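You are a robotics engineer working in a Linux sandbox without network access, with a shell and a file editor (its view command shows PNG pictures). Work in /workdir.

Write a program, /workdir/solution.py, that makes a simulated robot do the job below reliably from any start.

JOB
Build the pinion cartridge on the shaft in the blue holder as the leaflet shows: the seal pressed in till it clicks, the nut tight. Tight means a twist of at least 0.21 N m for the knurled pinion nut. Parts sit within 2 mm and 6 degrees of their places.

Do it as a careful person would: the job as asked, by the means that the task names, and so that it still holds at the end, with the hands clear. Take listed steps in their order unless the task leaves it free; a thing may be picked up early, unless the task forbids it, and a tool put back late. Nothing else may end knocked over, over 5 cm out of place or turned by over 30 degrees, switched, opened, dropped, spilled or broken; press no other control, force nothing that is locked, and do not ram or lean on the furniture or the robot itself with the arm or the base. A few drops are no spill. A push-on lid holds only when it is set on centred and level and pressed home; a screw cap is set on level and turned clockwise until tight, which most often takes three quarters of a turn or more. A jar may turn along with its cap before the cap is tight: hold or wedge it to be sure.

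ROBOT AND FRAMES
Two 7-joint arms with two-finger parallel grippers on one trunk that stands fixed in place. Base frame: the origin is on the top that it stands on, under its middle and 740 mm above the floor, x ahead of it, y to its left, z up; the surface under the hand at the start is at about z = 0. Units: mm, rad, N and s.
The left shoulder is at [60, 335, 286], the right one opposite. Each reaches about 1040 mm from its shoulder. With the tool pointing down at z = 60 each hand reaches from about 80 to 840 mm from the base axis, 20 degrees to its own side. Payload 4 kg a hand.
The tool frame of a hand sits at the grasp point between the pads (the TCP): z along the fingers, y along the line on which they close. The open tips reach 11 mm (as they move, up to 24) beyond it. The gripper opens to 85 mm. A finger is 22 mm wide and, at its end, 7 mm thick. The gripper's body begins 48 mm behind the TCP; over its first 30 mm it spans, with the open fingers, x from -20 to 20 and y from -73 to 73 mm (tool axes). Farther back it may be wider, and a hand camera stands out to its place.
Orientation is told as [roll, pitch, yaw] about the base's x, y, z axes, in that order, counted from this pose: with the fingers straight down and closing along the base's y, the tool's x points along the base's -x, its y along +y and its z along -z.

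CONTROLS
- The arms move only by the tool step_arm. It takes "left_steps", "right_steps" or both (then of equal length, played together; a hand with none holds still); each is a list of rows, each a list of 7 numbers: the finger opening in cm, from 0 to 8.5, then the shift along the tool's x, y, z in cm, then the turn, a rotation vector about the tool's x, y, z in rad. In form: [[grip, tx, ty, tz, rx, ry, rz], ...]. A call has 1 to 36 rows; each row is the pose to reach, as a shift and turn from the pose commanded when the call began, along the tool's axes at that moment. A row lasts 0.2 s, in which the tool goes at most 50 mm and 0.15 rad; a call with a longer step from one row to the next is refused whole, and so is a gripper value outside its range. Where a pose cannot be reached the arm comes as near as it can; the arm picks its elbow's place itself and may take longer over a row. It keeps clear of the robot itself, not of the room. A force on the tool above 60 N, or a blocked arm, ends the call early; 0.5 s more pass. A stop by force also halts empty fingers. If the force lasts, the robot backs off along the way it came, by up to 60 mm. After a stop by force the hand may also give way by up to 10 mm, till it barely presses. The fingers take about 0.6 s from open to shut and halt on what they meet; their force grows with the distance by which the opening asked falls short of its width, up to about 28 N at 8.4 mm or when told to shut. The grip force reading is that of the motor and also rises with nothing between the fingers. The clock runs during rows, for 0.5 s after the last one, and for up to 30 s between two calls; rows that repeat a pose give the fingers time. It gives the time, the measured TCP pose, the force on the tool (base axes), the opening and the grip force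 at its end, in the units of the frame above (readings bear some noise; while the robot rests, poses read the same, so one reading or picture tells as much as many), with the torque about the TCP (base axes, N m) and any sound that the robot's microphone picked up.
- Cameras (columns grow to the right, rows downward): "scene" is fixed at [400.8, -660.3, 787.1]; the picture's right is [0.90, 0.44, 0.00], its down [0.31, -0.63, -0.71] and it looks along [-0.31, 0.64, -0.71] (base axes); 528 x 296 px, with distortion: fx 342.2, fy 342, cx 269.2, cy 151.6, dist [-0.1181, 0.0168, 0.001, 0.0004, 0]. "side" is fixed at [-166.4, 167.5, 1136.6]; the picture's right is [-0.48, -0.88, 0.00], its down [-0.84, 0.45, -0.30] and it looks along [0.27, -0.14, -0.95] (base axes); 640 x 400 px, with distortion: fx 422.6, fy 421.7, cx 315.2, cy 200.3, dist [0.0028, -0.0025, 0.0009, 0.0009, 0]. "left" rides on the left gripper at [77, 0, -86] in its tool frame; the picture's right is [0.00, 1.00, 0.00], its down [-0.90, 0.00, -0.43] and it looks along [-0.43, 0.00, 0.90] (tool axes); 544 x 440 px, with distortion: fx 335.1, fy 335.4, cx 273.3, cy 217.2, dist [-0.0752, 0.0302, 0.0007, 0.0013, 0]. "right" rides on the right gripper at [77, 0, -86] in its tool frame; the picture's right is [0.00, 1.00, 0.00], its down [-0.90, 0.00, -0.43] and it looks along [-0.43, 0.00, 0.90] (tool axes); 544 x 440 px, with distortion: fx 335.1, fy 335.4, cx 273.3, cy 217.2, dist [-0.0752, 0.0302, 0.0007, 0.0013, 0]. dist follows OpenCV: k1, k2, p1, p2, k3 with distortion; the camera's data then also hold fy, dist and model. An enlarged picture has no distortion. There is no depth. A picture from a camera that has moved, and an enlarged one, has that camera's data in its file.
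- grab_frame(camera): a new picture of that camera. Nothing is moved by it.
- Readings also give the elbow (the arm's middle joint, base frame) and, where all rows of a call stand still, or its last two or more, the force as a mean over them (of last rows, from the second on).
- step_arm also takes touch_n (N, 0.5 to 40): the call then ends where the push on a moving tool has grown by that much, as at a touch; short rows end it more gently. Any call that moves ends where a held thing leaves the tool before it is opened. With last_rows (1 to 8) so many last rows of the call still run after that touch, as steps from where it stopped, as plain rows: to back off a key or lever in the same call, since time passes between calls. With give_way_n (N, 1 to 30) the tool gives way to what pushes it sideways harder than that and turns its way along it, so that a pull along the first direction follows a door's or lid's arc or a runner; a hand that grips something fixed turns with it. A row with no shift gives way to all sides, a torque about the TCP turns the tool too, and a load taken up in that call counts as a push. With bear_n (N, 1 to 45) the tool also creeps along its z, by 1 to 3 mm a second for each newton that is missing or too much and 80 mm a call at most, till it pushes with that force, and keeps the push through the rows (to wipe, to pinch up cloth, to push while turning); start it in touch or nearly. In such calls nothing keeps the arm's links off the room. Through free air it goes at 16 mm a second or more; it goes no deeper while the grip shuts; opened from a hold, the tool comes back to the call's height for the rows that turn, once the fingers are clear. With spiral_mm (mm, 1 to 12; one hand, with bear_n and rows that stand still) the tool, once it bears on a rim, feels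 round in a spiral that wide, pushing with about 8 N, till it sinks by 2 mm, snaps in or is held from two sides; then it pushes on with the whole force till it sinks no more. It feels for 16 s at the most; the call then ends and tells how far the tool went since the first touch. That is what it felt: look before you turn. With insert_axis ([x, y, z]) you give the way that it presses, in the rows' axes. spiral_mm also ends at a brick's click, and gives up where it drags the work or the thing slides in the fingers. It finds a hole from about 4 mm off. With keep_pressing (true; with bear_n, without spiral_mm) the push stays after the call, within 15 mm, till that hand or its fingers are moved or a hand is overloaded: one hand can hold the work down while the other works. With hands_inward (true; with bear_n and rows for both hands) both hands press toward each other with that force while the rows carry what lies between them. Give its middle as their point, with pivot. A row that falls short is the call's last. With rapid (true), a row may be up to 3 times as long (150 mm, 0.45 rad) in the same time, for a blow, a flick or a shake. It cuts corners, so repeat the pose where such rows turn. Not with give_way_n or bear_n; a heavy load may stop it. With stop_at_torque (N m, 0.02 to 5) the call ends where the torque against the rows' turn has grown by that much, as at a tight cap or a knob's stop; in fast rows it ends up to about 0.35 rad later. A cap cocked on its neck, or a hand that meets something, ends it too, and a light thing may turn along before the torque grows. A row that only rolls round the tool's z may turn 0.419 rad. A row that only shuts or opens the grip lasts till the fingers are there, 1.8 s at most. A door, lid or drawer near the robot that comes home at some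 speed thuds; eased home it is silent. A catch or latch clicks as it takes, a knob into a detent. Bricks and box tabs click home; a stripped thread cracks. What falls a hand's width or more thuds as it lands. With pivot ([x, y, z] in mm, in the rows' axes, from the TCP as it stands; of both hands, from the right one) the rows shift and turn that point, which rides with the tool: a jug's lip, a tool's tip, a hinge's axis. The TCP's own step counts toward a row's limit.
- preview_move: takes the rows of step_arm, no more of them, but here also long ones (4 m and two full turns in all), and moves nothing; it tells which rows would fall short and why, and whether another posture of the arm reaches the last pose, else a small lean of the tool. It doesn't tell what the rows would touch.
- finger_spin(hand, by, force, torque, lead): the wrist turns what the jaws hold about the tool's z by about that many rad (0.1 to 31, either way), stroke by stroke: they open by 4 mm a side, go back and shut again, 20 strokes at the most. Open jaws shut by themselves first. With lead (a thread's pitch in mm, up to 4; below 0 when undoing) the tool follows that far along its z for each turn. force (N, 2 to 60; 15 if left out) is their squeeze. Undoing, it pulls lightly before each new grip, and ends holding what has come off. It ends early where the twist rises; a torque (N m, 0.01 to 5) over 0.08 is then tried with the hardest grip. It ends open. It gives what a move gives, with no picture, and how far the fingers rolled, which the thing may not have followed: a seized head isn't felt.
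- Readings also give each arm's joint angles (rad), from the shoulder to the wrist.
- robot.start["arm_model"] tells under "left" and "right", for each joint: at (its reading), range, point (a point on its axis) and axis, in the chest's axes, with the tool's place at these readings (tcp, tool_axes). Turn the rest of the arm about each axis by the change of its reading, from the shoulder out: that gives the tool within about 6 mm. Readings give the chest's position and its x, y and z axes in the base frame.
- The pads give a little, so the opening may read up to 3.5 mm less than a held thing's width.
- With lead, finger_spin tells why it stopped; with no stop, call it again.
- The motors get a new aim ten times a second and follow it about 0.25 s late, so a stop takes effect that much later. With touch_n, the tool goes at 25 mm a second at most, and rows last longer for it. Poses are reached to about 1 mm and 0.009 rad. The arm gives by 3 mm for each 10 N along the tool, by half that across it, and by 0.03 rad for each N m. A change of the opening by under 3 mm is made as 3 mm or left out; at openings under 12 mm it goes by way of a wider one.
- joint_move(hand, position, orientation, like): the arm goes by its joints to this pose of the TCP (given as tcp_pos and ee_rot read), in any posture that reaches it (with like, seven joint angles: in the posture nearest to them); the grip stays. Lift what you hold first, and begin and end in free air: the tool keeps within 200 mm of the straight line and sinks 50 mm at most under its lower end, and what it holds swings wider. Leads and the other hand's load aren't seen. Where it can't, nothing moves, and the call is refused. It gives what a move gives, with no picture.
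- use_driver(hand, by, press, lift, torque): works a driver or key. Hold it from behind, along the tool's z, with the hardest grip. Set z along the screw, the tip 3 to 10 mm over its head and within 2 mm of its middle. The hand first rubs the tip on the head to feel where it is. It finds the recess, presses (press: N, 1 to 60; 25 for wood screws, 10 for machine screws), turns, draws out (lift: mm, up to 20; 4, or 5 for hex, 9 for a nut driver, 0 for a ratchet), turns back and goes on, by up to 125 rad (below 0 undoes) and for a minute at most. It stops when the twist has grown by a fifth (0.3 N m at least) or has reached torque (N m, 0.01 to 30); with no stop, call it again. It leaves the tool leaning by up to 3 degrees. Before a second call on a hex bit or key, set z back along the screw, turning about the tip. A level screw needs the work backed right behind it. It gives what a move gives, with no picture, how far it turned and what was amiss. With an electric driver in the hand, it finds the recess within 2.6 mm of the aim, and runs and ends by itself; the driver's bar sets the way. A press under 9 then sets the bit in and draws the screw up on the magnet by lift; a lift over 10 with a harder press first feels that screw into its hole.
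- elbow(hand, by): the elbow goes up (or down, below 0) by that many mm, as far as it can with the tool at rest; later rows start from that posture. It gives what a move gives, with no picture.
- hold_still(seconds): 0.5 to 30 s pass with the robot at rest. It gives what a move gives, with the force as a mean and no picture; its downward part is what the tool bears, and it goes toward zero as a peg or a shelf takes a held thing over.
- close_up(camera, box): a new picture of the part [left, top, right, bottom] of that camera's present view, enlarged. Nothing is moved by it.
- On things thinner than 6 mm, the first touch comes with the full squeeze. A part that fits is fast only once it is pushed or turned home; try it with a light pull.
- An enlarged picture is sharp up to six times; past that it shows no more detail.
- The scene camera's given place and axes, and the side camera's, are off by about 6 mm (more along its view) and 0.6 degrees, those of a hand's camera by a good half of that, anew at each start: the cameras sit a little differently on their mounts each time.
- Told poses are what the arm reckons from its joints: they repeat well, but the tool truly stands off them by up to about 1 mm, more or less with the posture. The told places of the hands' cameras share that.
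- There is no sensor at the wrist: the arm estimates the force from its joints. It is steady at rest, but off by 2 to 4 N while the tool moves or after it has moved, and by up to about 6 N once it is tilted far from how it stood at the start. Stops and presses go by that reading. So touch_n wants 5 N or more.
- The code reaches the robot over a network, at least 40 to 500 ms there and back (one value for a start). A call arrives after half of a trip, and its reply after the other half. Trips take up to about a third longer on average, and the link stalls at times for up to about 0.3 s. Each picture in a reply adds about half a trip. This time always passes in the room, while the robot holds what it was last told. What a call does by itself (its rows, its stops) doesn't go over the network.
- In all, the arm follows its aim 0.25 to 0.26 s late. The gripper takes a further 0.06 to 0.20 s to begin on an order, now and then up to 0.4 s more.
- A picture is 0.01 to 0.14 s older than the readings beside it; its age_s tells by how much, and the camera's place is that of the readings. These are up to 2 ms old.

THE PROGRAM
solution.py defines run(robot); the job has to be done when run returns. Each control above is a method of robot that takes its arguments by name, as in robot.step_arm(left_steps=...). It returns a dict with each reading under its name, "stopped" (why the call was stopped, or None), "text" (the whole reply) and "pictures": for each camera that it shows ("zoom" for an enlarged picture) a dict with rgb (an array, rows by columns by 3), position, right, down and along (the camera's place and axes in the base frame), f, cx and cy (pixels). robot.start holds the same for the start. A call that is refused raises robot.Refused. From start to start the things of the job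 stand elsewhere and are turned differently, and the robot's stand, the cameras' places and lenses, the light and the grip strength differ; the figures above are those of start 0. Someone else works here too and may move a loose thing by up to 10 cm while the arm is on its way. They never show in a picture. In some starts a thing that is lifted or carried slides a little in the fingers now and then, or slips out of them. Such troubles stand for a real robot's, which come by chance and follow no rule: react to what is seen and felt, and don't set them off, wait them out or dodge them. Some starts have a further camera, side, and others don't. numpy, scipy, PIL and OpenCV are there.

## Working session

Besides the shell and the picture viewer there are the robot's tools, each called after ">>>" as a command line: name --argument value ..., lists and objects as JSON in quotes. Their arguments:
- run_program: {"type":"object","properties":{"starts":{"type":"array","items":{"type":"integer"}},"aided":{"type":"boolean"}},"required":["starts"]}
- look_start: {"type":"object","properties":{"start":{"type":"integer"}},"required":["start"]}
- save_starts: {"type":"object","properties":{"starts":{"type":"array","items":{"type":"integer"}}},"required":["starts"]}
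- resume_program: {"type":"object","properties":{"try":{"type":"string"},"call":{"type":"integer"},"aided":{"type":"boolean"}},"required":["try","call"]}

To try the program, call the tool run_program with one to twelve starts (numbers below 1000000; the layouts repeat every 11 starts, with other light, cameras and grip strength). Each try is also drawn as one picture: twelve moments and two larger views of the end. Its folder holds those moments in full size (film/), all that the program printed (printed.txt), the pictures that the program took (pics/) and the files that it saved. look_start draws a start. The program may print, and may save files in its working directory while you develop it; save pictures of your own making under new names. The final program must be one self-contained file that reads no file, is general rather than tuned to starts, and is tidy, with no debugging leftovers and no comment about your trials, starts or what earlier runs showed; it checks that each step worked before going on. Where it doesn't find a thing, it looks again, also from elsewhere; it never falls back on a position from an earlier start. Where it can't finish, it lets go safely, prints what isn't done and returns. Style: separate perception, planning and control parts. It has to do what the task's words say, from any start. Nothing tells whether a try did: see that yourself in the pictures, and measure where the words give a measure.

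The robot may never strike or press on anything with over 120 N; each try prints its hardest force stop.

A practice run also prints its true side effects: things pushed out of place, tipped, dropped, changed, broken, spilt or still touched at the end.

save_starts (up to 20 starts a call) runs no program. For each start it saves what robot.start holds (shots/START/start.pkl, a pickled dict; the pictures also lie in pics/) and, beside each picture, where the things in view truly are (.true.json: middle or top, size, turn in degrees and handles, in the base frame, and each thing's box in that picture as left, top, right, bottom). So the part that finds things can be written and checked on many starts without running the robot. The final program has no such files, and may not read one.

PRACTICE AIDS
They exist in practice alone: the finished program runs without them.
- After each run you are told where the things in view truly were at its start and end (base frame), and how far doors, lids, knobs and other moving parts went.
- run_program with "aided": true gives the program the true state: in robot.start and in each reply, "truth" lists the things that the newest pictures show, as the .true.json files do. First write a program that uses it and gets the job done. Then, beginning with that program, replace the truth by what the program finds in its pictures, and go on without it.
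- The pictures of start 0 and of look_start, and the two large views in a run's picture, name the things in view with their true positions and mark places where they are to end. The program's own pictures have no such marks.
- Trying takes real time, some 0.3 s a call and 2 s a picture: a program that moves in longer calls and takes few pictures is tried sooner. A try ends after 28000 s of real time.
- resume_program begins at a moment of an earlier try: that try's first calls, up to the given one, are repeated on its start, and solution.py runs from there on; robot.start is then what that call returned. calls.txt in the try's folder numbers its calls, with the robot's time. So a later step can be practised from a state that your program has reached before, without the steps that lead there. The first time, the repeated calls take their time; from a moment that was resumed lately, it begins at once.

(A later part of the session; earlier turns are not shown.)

```bash
cd /workdir && cat src/vision.py
```

```text
import cv2
from copy import copy
from scipy.optimize import least_squares
from scipy.ndimage import gaussian_filter1d
from parts import *
from plan import *

CAMERA_AXES = rot([0, -CAMERA_PITCH, 0]) @ np.array([[0., -1., 0.], [1., 0., 0.], [0., 0., 1.]])


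def camera_pose(tcp, axes, mount):
    """Place and axes (right, down, along) of a hand's camera; mount holds its small shift and turn in the tool."""
    return tcp + axes @ (CAMERA_PLACE + mount[:3]), axes @ rot(mount[3:]) @ CAMERA_AXES


def fit_mount(shots):
    """The camera's mount, the shaft's tip and how many shots agree, from (tcp, axes, seen) shots of the tip."""
    def misses(x):
        rows = []
        for tcp, axes, seen in shots:
            eye, camera = camera_pose(tcp, axes, x[:6])
            rows.append(((x[6:] - eye) @ camera - seen) / [0.2, 0.2, 0.5])
        return np.concatenate(rows + [x[:3] / 4, x[3:6] / 0.006, [(x[8] - SHAFT_TOP) / 0.2]])
    eye, camera = camera_pose(*shots[0][:2], np.zeros(6))
    found = least_squares(misses, [0] * 6 + list(eye + camera @ shots[0][2]), x_scale='jac')
    worst = np.abs(found.fun[:-7]).reshape(-1, 3).max(1)
    if worst.max() > 2.5 and len(shots) > 3:
        return fit_mount([shot for shot, miss in zip(shots, worst) if miss < worst.max()])
    return found.x[:6], found.x[6:], len(shots)


def circle(count):
    angles = (np.arange(count) + 0.5) * 2 * np.pi / count
    return np.stack([np.cos(angles), np.sin(angles), np.zeros(count)], 1)


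def tilted(tilt):
    return rot([tilt[0], tilt[1], 0])


@dataclass
class Sighting:
    """A turned part as fitted to a picture: the middle of its foot, its tilt and how well its edges match."""
    foot: np.ndarray
    tilt: np.ndarray
    match: float
    ring_match: np.ndarray

    @property
    def score(self):
        """Like match, but low as soon as one of the edges is missing."""
        return (self.match + self.ring_match.min()) / 2


class View:
    """A picture together with the pose of its camera in the base frame."""

    def __init__(self, picture, pose=None):
        self.lens = {key: picture.get(key) for key in ('f', 'fy', 'cx', 'cy', 'dist')}
        self.eye, self.axes = pose or (np.array(picture['position'], float),
                                       np.column_stack([picture[key] for key in ('right', 'down', 'along')]))
        self.rgb = np.asarray(picture['rgb'], np.float32)
        # The square root evens out the contrast of dark and bright parts.
        self.tone = np.sqrt((self.rgb + 6) / (np.percentile(self.rgb, 75) + 6)).astype(np.float32)

    def unsquashed(self, middle, squash):
        """The view in which a thing squashed about its middle has its own shape again."""
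        view = copy(self)
        view.eye, view.axes = middle + np.linalg.solve(squash, self.eye - middle), squash.T @ self.axes
        return view

    def project(self, points):
        x, y, z = np.moveaxis((points - self.eye) @ self.axes, -1, 0)
        z = np.maximum(z, 0.4 * np.hypot(x, y) + 1e-6)
        x, y, lens = x / z, y / z, self.lens
        if lens['dist'] is not None:
            k1, k2, p1, p2, k3 = lens['dist']
            rr = x * x + y * y
            radial = 1 + rr * (k1 + rr * (k2 + rr * k3))
            x, y = (x * radial + 2 * p1 * x * y + p2 * (rr + 2 * x * x),
                    y * radial + p1 * (rr + 2 * y * y) + 2 * p2 * x * y)
        return np.stack([lens['f'] * x + lens['cx'], (lens['fy'] or lens['f']) * y + lens['cy']], -1)

    def level(self, point, height):
        """Where the line of sight through a point has this height; a thing's direction is surer than its distance."""
        return self.eye + (point - self.eye) * (self.eye[2] - height) / (self.eye[2] - point[..., 2:])

    def inside(self, pixels, border=2):
        return ((pixels >= border) & (pixels < np.array(self.rgb.shape[1::-1]) - 1 - border)).all(-1)

    def scale(self, point):
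        """Pixels to the mm at this point."""
        return self.lens['f'] / max((point - self.eye) @ self.axes[:, 2], 1.0)

    @staticmethod
    def sample(image, pixels):
        pixels = pixels.astype(np.float32)
        flat = pixels.reshape(-1, pixels.shape[-2], 2)
        values = cv2.remap(image, flat, None, cv2.INTER_LINEAR, borderMode=cv2.BORDER_REPLICATE)
        return values.reshape(pixels.shape[:-1] + image.shape[2:])

    def plan(self, middle, half, pitch, image):
        """The picture laid onto a level square about middle; rows run along y, columns along x."""
        steps = np.arange(-round(half / pitch), round(half / pitch) + 1) * pitch
        pixels = self.project(middle + np.stack([*np.meshgrid(steps, steps), np.zeros((len(steps),) * 2)], -1))
        blur = 0.45 * max(self.scale(middle) * pitch, 1.2)
        return self.sample(cv2.GaussianBlur(image, (0, 0), blur), pixels), self.inside(pixels), steps


class RingSearch:
    """Scores every place on a level square by how well a part's circular edges fit the picture there."""

    def __init__(self, view, middle, half, pitch, faint=0.02):
        self.view, self.middle, self.pitch, self.cache = view, middle, pitch, {}
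        plan, seen, self.steps = view.plan(middle, half, pitch, view.tone)
        gx, gy = (cv2.Sobel(plan, cv2.CV_32F, dx, 1 - dx) / 8 for dx in (1, 0))
        xx, yy, xy = (gx * gx).mean(2), (gy * gy).mean(2), (gx * gy).mean(2)
        weight = cv2.erode(seen.astype(np.float32), None) / (xx + yy + faint ** 2)
        self.fields = (xx - yy) * weight, 2 * xy * weight

    def ring(self, radius):
        key = round(radius / self.pitch, 1)
        if key not in self.cache:
            y, x = np.mgrid[(slice(-int(key) - 2, int(key) + 3),) * 2]
            band = np.maximum(1 - np.abs(np.hypot(x, y) - key), 0)
            angle = 2 * np.arctan2(y, x)
            self.cache[key] = sum(
                cv2.filter2D(field, -1, (wave * band / band.sum()).astype(np.float32), borderType=cv2.BORDER_CONSTANT)
                for field, wave in zip(self.fields, (np.cos(angle), np.sin(angle))))
        return self.cache[key]

    def score(self, rings, height):
        """The score map for a part whose foot stands at this height."""
        eye, total = self.view.eye, 0
        nadir = (eye[:2] - self.middle[:2] - self.steps[0]) / self.pitch
        for radius, z in rings:
            grow = (eye[2] - self.middle[2]) / max(eye[2] - height - z, 20)
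            warp = np.column_stack([grow * np.eye(2), nadir * (1 - grow)])
            total = total + cv2.warpAffine(self.ring(radius * grow), warp, self.fields[0].shape,
                                           flags=cv2.INTER_LINEAR | cv2.WARP_INVERSE_MAP)
        return total / len(rings)

    def peaks(self, rings, height, count=1, within=np.inf):
        """The best places for the part's foot, each with its score."""
        score = self.score(rings, height)
        near = np.hypot(*np.meshgrid(self.steps, self.steps)) <= within
        rows, columns = np.nonzero((score >= cv2.dilate(score * near, np.ones((7, 7)))) & near)
        return [(score[rows[i], columns[i]], np.array([self.middle[0] + self.steps[columns[i]],
                                                       self.middle[1] + self.steps[rows[i]], height]))
                for i in np.argsort(-score[rows, columns])[:count]]


def lying_edges(search, part, heading):
    """The edges that show of a part lying on its side in the middle of the search, as kernels for the search's fields."""
    view, (radii, along, heights) = search.view, part.side_view.T
    axes = rot(heading * UP) @ rot([0, np.radians(part.slant), 0])
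    middles = search.middle * [1, 1, 0] + np.outer(along, rot(heading * UP)[:, 0]) + np.outer(heights, UP)
    spokes = circle(160) @ axes.T
    rims = middles[:, None] + radii[:, None, None] * spokes
    shows = ((view.eye - rims) * spokes).sum(-1) > 0
    grazing = np.roll(shows, 1, 1)[0] != shows[0]
    flanks = np.linspace(rims[:-1, grazing], rims[1:, grazing], 40)[:, np.diff(along) > 1]
    shows[[0, -1]] |= ((view.eye - middles[[0, -1]]) @ axes[:, 2] * [-1, 1] > 0)[:, None]
    ends = [np.vstack([np.roll(rims, k, 1)[shows], flanks[k:39 + k].reshape(-1, 3)]) for k in (0, 1)]
    a, b = ((view.level(points, search.middle[2]) - search.middle)[:, :2] @ [1, 1j] / search.pitch for points in ends)
    weights = np.abs(b - a) * np.where(np.arange(len(a)) < shows.sum(), 1, FW)
    half = int(np.abs(a).max()) + 2
    across, down = (np.maximum(1 - np.abs(v[:, None] - np.arange(-half, half + 1)), 0) for v in (a.real, a.imag))
    kernel = -(down.T * weights * np.exp(2j * np.angle(b - a))) @ across / weights.sum()
    return kernel.real.astype(np.float32), kernel.imag.astype(np.float32)


def locate_lying(view, part, near, within, fineness):
    """The best fit of a part on its side about near, to so many steps in its radius: score, foot and heading."""
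    middle = np.append(near[:2], part.height / 2)
    search, fits = RingSearch(view, middle, within + 1.4 * part.radius, part.radius / fineness, 0.27 / fineness), []
    inside = np.abs(np.meshgrid(search.steps, search.steps)).max(0) <= within
    for heading in np.linspace(0, 2 * np.pi, 2 * fineness, endpoint=False):
        score = inside * sum(map(cv2.filter2D, search.fields, (-1, -1), lying_edges(search, part, heading)))
        row, column = np.unravel_index(score.argmax(), score.shape)
        fits.append((score.max(), np.array([near[0] + search.steps[column], near[1] + search.steps[row], 0]), heading))
    return max(fits, key=lambda fit: fit[0])


def fit_rings(view, rings, foot, tilt=(0, 0), rise=2.0, sway=0.001):
    """Refine a part's pose on its circular edges; rise (mm) and sway (rad) tell how far height and tilt are in doubt."""
    rings = np.asarray(rings, float)
    shape = rings[:, :1, None] * circle(72) + rings[:, 1:, None] * UP
    pivot = rings[:, 1].mean() * UP
    scale = view.scale(foot + pivot)
    image = cv2.GaussianBlur(view.tone, (0, 0), 0.7 if scale < 3 else 1.0)
    first = np.array([*(foot + tilted(tilt) @ pivot), *tilt], float)
    state, prior = first.copy(), np.diag(1 / np.array([50, 50, rise, sway, sway]) ** 2)
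    snug = max(0.2 * scale, 0.6)

    def pixels_at(s):
        return view.project((shape - pivot) @ tilted(s[3:]).T + s[:3])
    for window in snug * np.array([3.5, 2.5, 2, 1.5, 1.2, 1.2]):
        pixels = pixels_at(state)
        along = unit(np.roll(pixels, -1, 1) - np.roll(pixels, 1, 1) + 1e-9)
        normal = along[..., ::-1] * [1, -1]
        offsets = np.arange(-np.ceil(4 * window) - 2, np.ceil(4 * window) + 3) / 2
        lines = pixels[..., None, :] + offsets[:, None] * normal[..., None, :]
        sides = [view.sample(image, lines + side * along[..., None, :]) for side in (-1, 0, 1)]
        profile = sum(sides) / 3
        across = np.sqrt(((profile[..., 2:, :] - profile[..., :-2, :]) ** 2).mean(-1))
        skew = np.sqrt(((sides[2] - sides[0])[..., 1:-1, :] ** 2).mean(-1)) / 2
        before, here, after = across[..., :-2], across[..., 1:-1], across[..., 2:]
        crest = (here >= before) & (here > after) & (skew[..., 1:-1] < 0.5 * here)
        shift = offsets[2:-2] + 0.25 * (before - after) / np.minimum(before - 2 * here + after, -1e-9)
        merit = crest * here ** 2 / (here ** 2 + 0.012 ** 2) * view.inside(pixels)[..., None]
        best = (merit * np.sqrt(here) / (1 + (shift / window) ** 4)).argmax(-1)[..., None]
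        miss, merit = (np.take_along_axis(a, best, -1)[..., 0] for a in (shift, merit))
        miss = np.where(merit > 0, miss, 0)
        steps = np.diag([0.1, 0.1, 0.1, 0.002, 0.002])
        jac = np.stack([((pixels_at(state + s) - pixels) * normal).sum(-1).ravel() / s.sum() for s in steps], 1)
        weight = (merit / (1 + (miss / window) ** 2) ** 2).ravel() / (3 * snug ** 2)
        state += np.linalg.solve(jac.T * weight @ jac + prior, jac.T @ (weight * miss.ravel()) + prior @ (first - state))
    match = (merit * (np.abs(miss) < 1.5 * snug)).mean(1)
    return Sighting(state[:3] - tilted(state[3:]) @ pivot, state[3:], match.mean(), match)


def locate(view, rings, near, within, heights=(0,), **doubt):
    """The best fit of a part whose foot is within this distance of near, at one of these heights above it."""
    rings = np.asarray(rings, float)
    middle = near + rings[:, 1].max() * UP
    pitch = max(1 / view.scale(middle), 0.35, within / 150)
    search = RingSearch(view, middle, within + 1.2 * rings[:, 0].max() + 0.5 * np.ptp(rings[:, 1]) + 3, pitch)
    peaks = [peak for height in heights for peak in search.peaks(rings, near[2] + height, 2, within + np.ptp(heights))]
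    peaks.sort(key=lambda peak: -peak[0])
    fits = [fit_rings(view, rings, foot, **doubt) for _, foot in peaks[:3]]
    return max(fits, key=lambda fit: fit.match, default=Sighting(near, np.zeros(2), 0.0, np.zeros(len(rings))))


def sixfold_peak(score):
    """The angle, within a sixth of a turn, at which a score taken round a circle peaks, and its mean there."""
    folded = score.reshape(6, -1).mean(0)
    return (folded.argmax() + 0.5) * 2 * np.pi / len(score), folded.max()


def spline_phase(view, tip):
    """Where the shaft's splines point, from the bright ridges of their lead-ins."""
    radius, height = SPLINE_RIDGE
    points = np.append(tip[:2], height) + (radius + np.array([-0.5, 0, 0.5]))[:, None, None] * circle(720)
    tone = gaussian_filter1d(view.sample(view.tone, view.project(points)).mean((0, 2)), 2, mode='wrap')
    ridge = np.maximum(tone - np.maximum(np.roll(tone, 11), np.roll(tone, -11)), 0)
    return sixfold_peak(gaussian_filter1d(ridge / (ridge + 0.15), 3, mode='wrap'))


def hole_phase(view, part, sighting):
    """Where a part's bolt holes lie, from their outlines."""
    radius, height, size = part.holes
    turn, image = tilted(sighting.tilt), cv2.GaussianBlur(view.tone, (0, 0), 1.0)
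    middles = radius * circle(720)[:, None] + height * UP
    inner, outer = (view.sample(image, view.project((middles + r * circle(24)) @ turn.T + sighting.foot))
                    for r in (size - 0.35, size + 0.35))
    step = ((outer - inner) ** 2).mean(-1)
    return sixfold_peak((step / (step + 0.05 ** 2)).mean(1))


def shares(rgb):
    return np.moveaxis(rgb / (rgb.mean(-1, keepdims=True) + 12), -1, 0)


def tint_of(rgb):
    red, green, blue = shares(rgb)
    glare = np.interp(rgb.mean(-1), [150, 220], [0, 0.14])
    return np.select([green - np.maximum(red, blue) > 0.14, np.minimum(red, green) - blue > 0.3 - glare,
                      red - green > 0.27], ['green', 'brass', 'red'], 'grey')


def has_tints(view, part, sighting):
    """Whether the part's colours show where they should."""
    turn = tilted(sighting.tilt)
    return all((tint_of(view.sample(view.rgb, view.project((radius * circle(36) + z * UP) @ turn.T + sighting.foot)))
                == tint).mean() > 0.35 for radius, z, tint in part.tints)


def lies_on(view, part, seat):
    """Whether the part shows level and centred with its foot at this point."""
    fit = locate(view, part.rings, seat, 1.5, rise=2.5, sway=0.01)
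    log('on shaft', fit.score, fit.foot - seat)  # dbg
    off = fit.foot - seat
    return (fit.score - 0.06 * max(off[2] - 1, 0) > part.likeness and np.hypot(*off[:2]) < 2.2 and abs(off[2]) < 3.4
            and has_tints(view, part, fit))


def find_holder(view):
    """The middle and the turn of the blue square plate, if all of it shows."""
    plan, seen, steps = view.plan(view.eye * [1, 1, 0] + 8 * UP, 500, 1.5, view.rgb)
    white = np.percentile(view.rgb, 80, axis=(0, 1))     # the bench top shows the picture's colour cast
    red, green, blue = shares(plan * white.mean() / white)
    plate = ((blue - red > 0.4) & (blue - green > 0.27) & seen).astype(np.uint8)
    plate = cv2.morphologyEx(cv2.morphologyEx(plate, cv2.MORPH_OPEN, np.ones((3, 3))), cv2.MORPH_CLOSE, np.ones((5, 5)))
    for outline in cv2.findContours(plate, cv2.RETR_EXTERNAL, cv2.CHAIN_APPROX_NONE)[0]:
        middle, sides, angle = cv2.minAreaRect(outline)
        filled = cv2.contourArea(cv2.convexHull(outline)) / (np.prod(sides) + 1)
        if np.abs(1.5 * np.array(sides) - HOLDER_SIDE).max() < 11 and filled > 0.8:
            return view.eye[:2] + steps[0] + 1.5 * np.array(middle), np.radians(angle)
    return None


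def candidates(view, parts):
    """Places in a wide picture where one of these parts may lie, the likeliest first."""
    ahead = view.eye - view.axes[:, 2] * (view.eye[2] - 12) / view.axes[2, 2]
    search, peaks = RingSearch(view, ahead, 0.9 * view.eye[2], 1.0), []
    tiles = np.mgrid[-300:301:100, -300:301:100, 0:1].reshape(3, -1).T + ahead
    for part in parts:
        if part.heading is None:
            peaks += search.peaks(part.rings, part.shelf, 3)
        else:
            fits = [locate_lying(view, part, tile, 51, 16)[:2] for tile in tiles[view.inside(view.project(tiles), -20)]]
            peaks += sorted(fits, key=lambda fit: -fit[0])[:8]
    return [foot for score, foot in sorted(peaks, key=lambda peak: -peak[0]) if score > 0.42]


def recognise(view, near, parts):
    """Which of these parts most likely lies about here in an enlarged picture, where its foot is, and how surely."""
    guesses = []
    for part in parts:
        if part.heading is None:
            fit = locate(view, part.rings, np.append(near[:2], part.shelf), 12, list({0.0, -part.shelf}), rise=6)
            # An underside may show the edges of the top as well as its own, and so wins a tie.
            score = fit.match + 0.08 * bool(part.turn) - 0.3 * (fit.ring_match.min() < 0.3)
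        else:
            match, foot, heading = locate_lying(view, part, near, 14, 30)
            part, fit = replace(part, heading=heading), Sighting(foot, np.zeros(2), match, np.array([match]))
            score = match - 0.04
        score -= 0.008 * abs(fit.foot[2] - part.shelf) + 0.3 * (not has_tints(view, part, fit))
        if score > 0.45: log('recognise', near, part.name, part.turn, score, fit.ring_match, fit.foot[2])  # dbg
        guesses.append((part, fit.foot, score))
    return max(guesses, key=lambda guess: guess[2])
```

```bash
cd /workdir && cat src/job.py
```

```text
import sys
from contextlib import suppress
from functools import partial
from scout import *

ATTEMPTS = 8
CLEAR_HEIGHT = 195.0    # the TCP's height at which fingers and part are clear of the shaft
TIP_PRESS = 2.2         # how far finger tips that have to reach the bench are aimed below it
PRESS_OPENING = 42.0
SEAL_FORCES = (24, 32, 40)
NUT_TORQUES = (0.3, 0.25)


class Job:
    """Builds the cartridge step by step; each step checks its result and raises Trouble where it failed."""

    def __init__(self, robot):
        self.planner = Planner(robot.start)
        self.arms = {hand: Arm(robot, self.planner, hand) for hand in HANDS}
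        self.bench = Bench(self.planner)
        self.tactics = Tactics(self.planner, self.bench)
        self.scout = Scout(robot, self.planner, self.arms, self.bench, self.tactics)

    def steps(self):
        yield 'find the holder and the parts', self.survey
        for part in LEAFLET_ORDER:
            yield f'fit the {part.name}', partial(self.fit, part)
            if part is SEAL:
                yield 'press the seal in', self.press_seal
        yield 'tighten the nut', self.tighten

    def persist(self, name, step):
        """Try a step till it works, each time another way; returns whether it did."""
        self.planner.missed.clear()
        for attempt in range(ATTEMPTS):
            self.planner.whim = 0.6 * attempt
            try:
                step()
                return True
            except Trouble as trouble:
                print(f'Trying to {name}: {trouble}.')
                log('TROUBLE', name, trouble)  # dbg
                self.empty_hands()
        return False

    def survey(self):
        self.scout.search(LEAFLET_ORDER)
        if self.bench.tip is None or len(self.bench.places) < len(LEAFLET_ORDER) - 1:
            raise Trouble('not everything was found')
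        self.bench.close_survey()

    def fit(self, part):
        """Bring a part to the shaft, unless it has got there already, and see that it lies in its place."""
        bench, camera = self.bench, None
        if not bench.left_near_shaft(part):
            arm, phase = self.fetch(part)
            self.mount(arm, part, phase)
            camera = arm if abs(arm.lean - LOOK_LEANS[0]) < 0.16 else None
        if not self.inspect(part, part.seat, camera):
            if not bench.is_threaded(part):
                bench.dropped.add(part)
                self.scout.search([part])
            if part in bench.places:
                raise Trouble('it has fallen beside the shaft')
            self.nudge(part)
        bench.dropped.discard(part)
        bench.fitted.append(part)
        bench.update()

    def fetch(self, part):
        """Get the part into a hand, held so that it can go on the shaft."""
        bench, ready = self.bench, self.scout.mounts
        for _ in range(6):
            self.scout.search([part])
            if part not in bench.places:
                bench.dropped.add(part)
                raise Trouble('it was not found')
            lying = self.examine(part) if part in bench.dropped else part
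            if bench.places[part][2] < part.shelf - 7:
                flat, rib = part.lying_flat(), bench.first_places[part]
                self.set_down(self.pick(flat, self.tactics.shift(flat, rib, np.radians([0, 5, -5, 10]), ready))[0], rib)
                continue
            stances = self.tactics.carry(lying, bench.places[part], ready)
            if all(map(self.planner.misses, stances)):
                self.relocate(lying)
            elif lying.turn:
                self.tip_up(self.pick(lying, stances)[0])
            else:
                return self.pick(part, stances)
        raise Trouble('it could not be laid so that a hand can take it')

    def examine(self, part):
        """Look at a loose part from straight above; notes and returns it as it lies."""
        bench, foot = self.bench, self.bench.places[part]
        arm, _ = self.scout.reach(self.tactics.above(bench.as_it_lies(part), self.scout.mounts), 60)
        view = self.scout.look(arm, foot + part.height / 2 * UP, part.radius + 22)
        lying, seen, score = recognise(view, foot, bench.ways_to_lie([part]))
        log('examined', lying.turn, lying.heading, seen, score)  # dbg
        if score < 0.5:
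            bench.forget(part)
            raise Trouble('it is no longer where it was')
        bench.note(lying, view.level(seen, foot[2]))
        return lying

    def tip_up(self, arm):
        """Tip a fallen part up with the wrist, and let it settle on the bench."""
        part = arm.part
        stances, spot = self.tactics.settle(arm.hand, part, arm.lean)
        _, stance = self.scout.take(stances)
        log('settle', stance.yaw, stance.lean, stance.cost, spot)  # dbg
        arm.move(stance.points[2] + (part.radius + 8) * UP)
        arm.feel(stance.points[2])
        arm.release()
        self.bench.last_places[part] = spot
        arm.move(arm.aim - 60 * arm.axes[:, 2] + 10 * UP, speed=60)

    def relocate(self, part):
        """Move a part that is awkward to reach to a spot that is not: by another grip, or else by its bore."""
        stances, spot = self.tactics.relay(part, self.scout.mounts)
        log('RELAY', spot)  # dbg
        if not all(map(self.planner.misses, stances)):
            return self.set_down(self.pick(part, stances)[0], spot)
        part = self.examine(part)
        stances, spot = self.tactics.drag(part, self.scout.mounts)
        arm, stance = self.scout.reach(stances, 0)
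        log('DRAG', arm.hand, stance.yaw, stance.lean, stance.cost, spot)  # dbg
        self.bench.forget(part)
        arm.move(stance.points[1] + 12 * UP)
        if arm.feel(stance.points[1]):
            raise Trouble('the finger tips did not find its bore')
        arm.move(stance.points[2], speed=30)
        arm.move(stance.points[3])
        self.bench.last_places[part] = spot

    def sight_loose(self, arm, part, within):
        """Look at a part that lies under the hand, and note its exact place."""
        bench, foot = self.bench, self.bench.places[part]
        view = self.scout.look(arm, foot + part.height * UP, part.radius + within + 2)
        seen = locate(view, part.rings, foot, within, (0, -foot[2]) if foot[2] else (0,), rise=5)
        log('loose', seen.foot, seen.match, seen.ring_match)  # dbg
        if seen.match < 0.5:
            bench.forget(part)
            raise Trouble('it is no longer where it was')
        other_level = arm.hand in self.scout.mounts and abs(seen.foot[2] - foot[2]) > 4
        bench.note(part, view.level(seen.foot, max(seen.foot[2], 0) if other_level else foot[2]))
        return view, seen

    def pick(self, part, stances):
        """Take a loose part; returns the arm and the turn from the tool's yaw to the part's bolt holes."""
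        bench, phase = self.bench, 0.0
        arm, stance = self.scout.reach(stances, part.opening)
        log('pick', arm.hand, stance.yaw, stance.lean, stance.cost, stance.postures[0])  # dbg
        # A fallen part has just been examined, from a better side than this stance has of it.
        if not part.turn:
            view, seen = self.sight_loose(arm, part, 14)
            phase = hole_phase(view, part, seen)[0] - stance.yaw if part.holes else 0.0
        foot = bench.places[part]
        hold = foot + hold_offset(stance.turns[0], stance.lean, part)
        arm.move(hold + (part.height - part.hold + 12) * UP)
        press = TIP_PRESS * (foot[2] + part.hold - part.bite < 0.5)
        if arm.feel(hold - press * UP, speed=22) and arm.tcp[2] > hold[2] + 1.5:
            bench.forget_around(hold)
            raise Trouble('the fingers met something on the way down')
        if not part.turn:
            self.sight_loose(arm, part, 6)
        if np.linalg.norm(bench.places[part] - foot) > (2.5 if arm.hand in self.scout.mounts else 4):
            raise Trouble('it has shifted between the fingers')
        bench.forget(part)
        arm.grasp(part, stance.lean)
        arm.move(hold + 15 * UP, speed=30)
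        arm.move(stance.points[0], speed=80)
        return arm, phase

    def set_down(self, arm, spot):
        """Put the held part down gently on a free spot."""
        part = arm.part
        _, stance = self.scout.take(self.tactics.on_bench(arm.hand, part, spot, [arm.lean]))
        arm.move(stance.points[1] + 5 * UP)
        arm.feel(stance.points[2] - 1.5 * UP)
        arm.release()
        self.bench.note(part, spot)
        arm.move(stance.points[0])

    def sight_held(self, arm, part):
        """The held part, and the shaft's tip seen through its bore."""
        foot = arm.tcp - hold_offset(arm.axes, arm.lean, part)
        view = self.scout.look(arm, foot + part.height * UP, min(part.radius, 30) + 7)
        squash = arm.axes @ np.diag([1, (arm.width + 1) / part.width if part.soft else 1, 1]) @ arm.axes.T
        held = locate(view.unsquashed(foot, squash), part.rings, foot, 6, (0, -4), rise=2.5, sway=0.02)
        held.foot = foot + squash @ (held.foot - foot)
        tip = locate(view, TIP_RINGS, self.bench.tip, 3, rise=0.3)
        log('held', held.foot - foot, np.degrees(held.tilt), held.match, 'tip', tip.foot, tip.match)  # dbg
        return view, held, tip

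    def align(self, arm, part, height, least_match):
        """Centre the held part on the shaft with its foot at this height; returns its last sighting."""
        bench = self.bench
        for count in range(7):
            view, held, tip = self.sight_held(arm, part)
            if held.match < least_match:
                raise Trouble('it does not sit in the fingers as it should')
            bench.note_tip(tip)
            miss = (bench.centre_for(part) - held.foot) * [1, 1, 0]
            turn = wrap(bench.phase - hole_phase(view, part, held)[0], SIXTH) if part is FLANGE else 0.0
            log('miss', miss, np.degrees(turn))  # dbg
            centred = max(np.linalg.norm(miss), 13 * abs(turn)) < part.leeway + 0.06 * count
            if centred and tip.match > 0.45 and held.foot[2] < height + 6:
                return held
            (aim, axes), = arm.arc(held.foot, [turn])
            aim = aim + 0.75 * miss + (height - held.foot[2]) * UP
            # Each correction ends with the same short descent, so that the joints' play is taken up as on the way down.
            arm.follow(arm.line(aim + 6 * UP, axes, speed=40, eased=True) + [(aim + rise * UP, axes) for rise in (3, 0)])
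        raise Trouble('it could not be centred on the shaft')

    def lower(self, arm, part):
        """Feel the held part down the shaft; where it catches, centre it anew and ease it past."""
        height, least_match = part.hover, 0.45
        for count in range(4):
            held = self.align(arm, part, height, least_match)
            if held.foot[2] < part.lowest + 3.5:
                return
            above, least_match = arm.tcp[2] - held.foot[2], max(least_match, held.match - 0.2)
            if part.gate:
                arm.feel(np.append(arm.aim[:2], min(part.gate + 2.5 + above, arm.aim[2])))
                arm.wind(part.gate - 2.5 + above, 0.8)
                log('wound', arm.tcp[2] - above, arm.force)  # dbg
            for stir in (0, 0.6, 1.2)[:count + 1]:
                if stir:
                    arm.follow(arm.stirring(self.bench.axis, stir))
                arm.feel(np.append(arm.aim[:2], part.lowest + above))
                caught = arm.tcp[2] - above
                log('down', caught, 'wanted', part.lowest, arm.force)  # dbg
                if caught < max(part.lowest, part.seat) + 2.5:
                    return
            height = caught + 3 if caught > 110 else part.hover
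            arm.rise(height + above, speed=40)
        raise Trouble('it does not go down the shaft')

    def mount(self, arm, part, phase):
        """Carry the held part over the shaft, lower it to its place and let go."""
        bench = self.bench
        yaws = bench.phase - phase + SIXTH * np.arange(6) if part.holes else ALL_YAWS
        _, stance = self.scout.take(self.tactics.on_shaft(arm.hand, part, yaws, [arm.lean]))
        log('mount', stance.yaw, stance.cost, stance.postures[0])  # dbg
        arm.move(stance.points[0] - 24 * UP, speed=80)
        self.lower(arm, part)
        self.sight_held(arm, part)  # dbg
        if part is NUT:
            arm.follow(arm.arc(bench.axis + arm.aim - arm.tcp, np.linspace(0, -NUT_FIRST_TURN, 15)[1:]))
        arm.release()
        bench.last_places[part] = bench.axis
        arm.move(np.append(arm.aim[:2], max(arm.aim[2] + 20, 150)))

    def inspect(self, part, seat, arm=None):
        """Look down on the shaft, by default with the nearest camera; returns whether the part lies at this height."""
        bench = self.bench
        if arm is None:
            arm, _ = self.scout.take(self.tactics.over_shaft(self.scout.mounts, (170,), 85), 85)
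        view = self.scout.look(arm, bench.axis + (seat + part.height) * UP, min(part.radius, 30) + 10)
        arm.rise(CLEAR_HEIGHT)
        bench.note_tip(locate(view, TIP_RINGS, bench.tip, 4, rise=0.3))
        phase, clear = spline_phase(view, bench.tip)
        if clear > 0.2 and LEAFLET_ORDER.index(part) < LEAFLET_ORDER.index(FLANGE):
            bench.phase = phase
        if part is CAGE:
            bench.note_mouth(locate(view, CAGE.rings, bench.axis + seat * UP, 3, rise=0.5))
        log('inspect', part.name, 'tip', bench.tip, np.degrees(phase), clear, bench.mouth)  # dbg
        return lies_on(view, part, bench.axis + seat * UP)

    def nudge(self, part):
        """Ease down a part that hangs on the shaft, with a light, stirring push of both finger tips."""
        bench, top = self.bench, part.seat + part.rings[0][1]
        opening = 33 if part is SMALL_CUP else max(part.rings[0][0] + part.rings[-1][0] - 6, 27)
        arm, stance = self.scout.take(self.tactics.over_shaft(
            self.scout.mounts, (170, top - 5, top - 5), opening, (0, 0, -NUDGE_TURN)), opening)
        arm.move(np.append(arm.aim[:2], arm.aim[2] - 170 + min(SHAFT_TOP + part.height + 4, 170)))
        if not arm.feel(stance.points[1], speed=22):
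            bench.last_places[part] = bench.tip
            raise Trouble('it is not on the shaft')
        log('nudge touch', arm.tcp[2] - stance.points[1][2] - 5)  # dbg
        arm.bear(min(8 + 12 * self.planner.whim, 30), arm.stirring(bench.axis, 0.8, -NUDGE_TURN))
        proud = arm.tcp[2] - stance.points[1][2] - 5
        log('nudged', proud, arm.force)  # dbg
        arm.rise(stance.points[0][2])
        if not (self.inspect(part, part.seat, arm) or abs(proud) < 1.5 and bench.is_threaded(part)):
            raise Trouble('it does not lie in its place')

    def press_seal(self):
        """Push on the seal's rim with both finger tips, harder and harder till it clicks."""
        top = SEAL.seat + SEAL.rings[0][1]
        arm, stance = self.scout.take(
            self.tactics.over_shaft(self.scout.mounts, (170, top + 8, top - 5), PRESS_OPENING), PRESS_OPENING)
        arm.move(stance.points[1])
        arm.feel(stance.points[2])
        for force in SEAL_FORCES:
            if not self.clicked():
                arm.bear(force)
                log('pressed', force, arm.tcp[2] - stance.points[2][2] + top - 5, arm.sounds)  # dbg
        arm.rise(CLEAR_HEIGHT)
        if not self.clicked():
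            raise Trouble('no click was heard')

    def clicked(self):
        return any('snap' in arm.sounds for arm in self.arms.values())

    def tighten(self):
        """Run the nut down, stroke by stroke, till the wrist feels the torque twice with the nut at the bottom."""
        arm, stance = self.scout.take(self.tactics.round_nut(self.scout.mounts), NUT.width + 16)
        log('spin', arm.hand, stance.yaw, stance.lean, stance.cost, stance.postures[1])  # dbg
        turned, stops = 0.0, 0
        while stops < 2 and turned < 60:
            arm.move(stance.points[1], stance.turns[1], spin=0.7)
            rolled, stopped = arm.spin(2.3 if stance.lean else 7.0, NUT_TORQUES[turned > 44])
            turned, stops = turned + max(rolled, 0.5), stops + 1 if stopped else 0
            log('spun', rolled, stopped, turned, nut_truth(self))  # dbg
        arm.rise(CLEAR_HEIGHT)
        if stops < 2:
            raise Trouble('it did not get tight')
        if not self.inspect(NUT, NUT_TIGHT):
            raise Trouble('it is not down on the washer')

    def empty_hands(self):
        """Put down what the hands still hold, and lift them clear."""
        bench = self.bench
        for arm in self.arms.values():
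            part = arm.part
            with suppress(Trouble):
                if part and arm.holds(part):
                    arm.rise(CLEAR_HEIGHT, speed=60)
                    for spot in [bench.last_places[part], *bench.free_spots(part, arm.tcp)[:12:3]]:
                        if self.tactics.on_bench(arm.hand, part, spot, [arm.lean]):
                            self.set_down(arm, spot)
                            break
            if arm.part:
                bench.dropped.add(part)
                bench.last_places[part] = arm.tcp - hold_offset(arm.axes, arm.lean, part)
                arm.release()
            elif arm.width > arm.opening + 2:
                arm.grip(arm.width + 14)
            with suppress(Trouble):
                arm.rise(CLEAR_HEIGHT)

    def stand_clear(self):
        self.empty_hands()
        for arm in self.arms.values():
            with suppress(Trouble):
                arm.rise(CLEAR_HEIGHT + 70)


def run(robot):
    robot = spy(robot)  # dbg
    job = Job(robot)
    steps = list(job.steps())
    steps = resume(job, robot, steps)  # dbg
    while steps and job.persist(*steps[0]):
        checkpoint(job, robot, steps)  # dbg
        del steps[0]
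    job.stand_clear()
    print('Not done: ' + ', '.join(name for name, _ in steps) + '.' if steps else 'The cartridge is built.')
```

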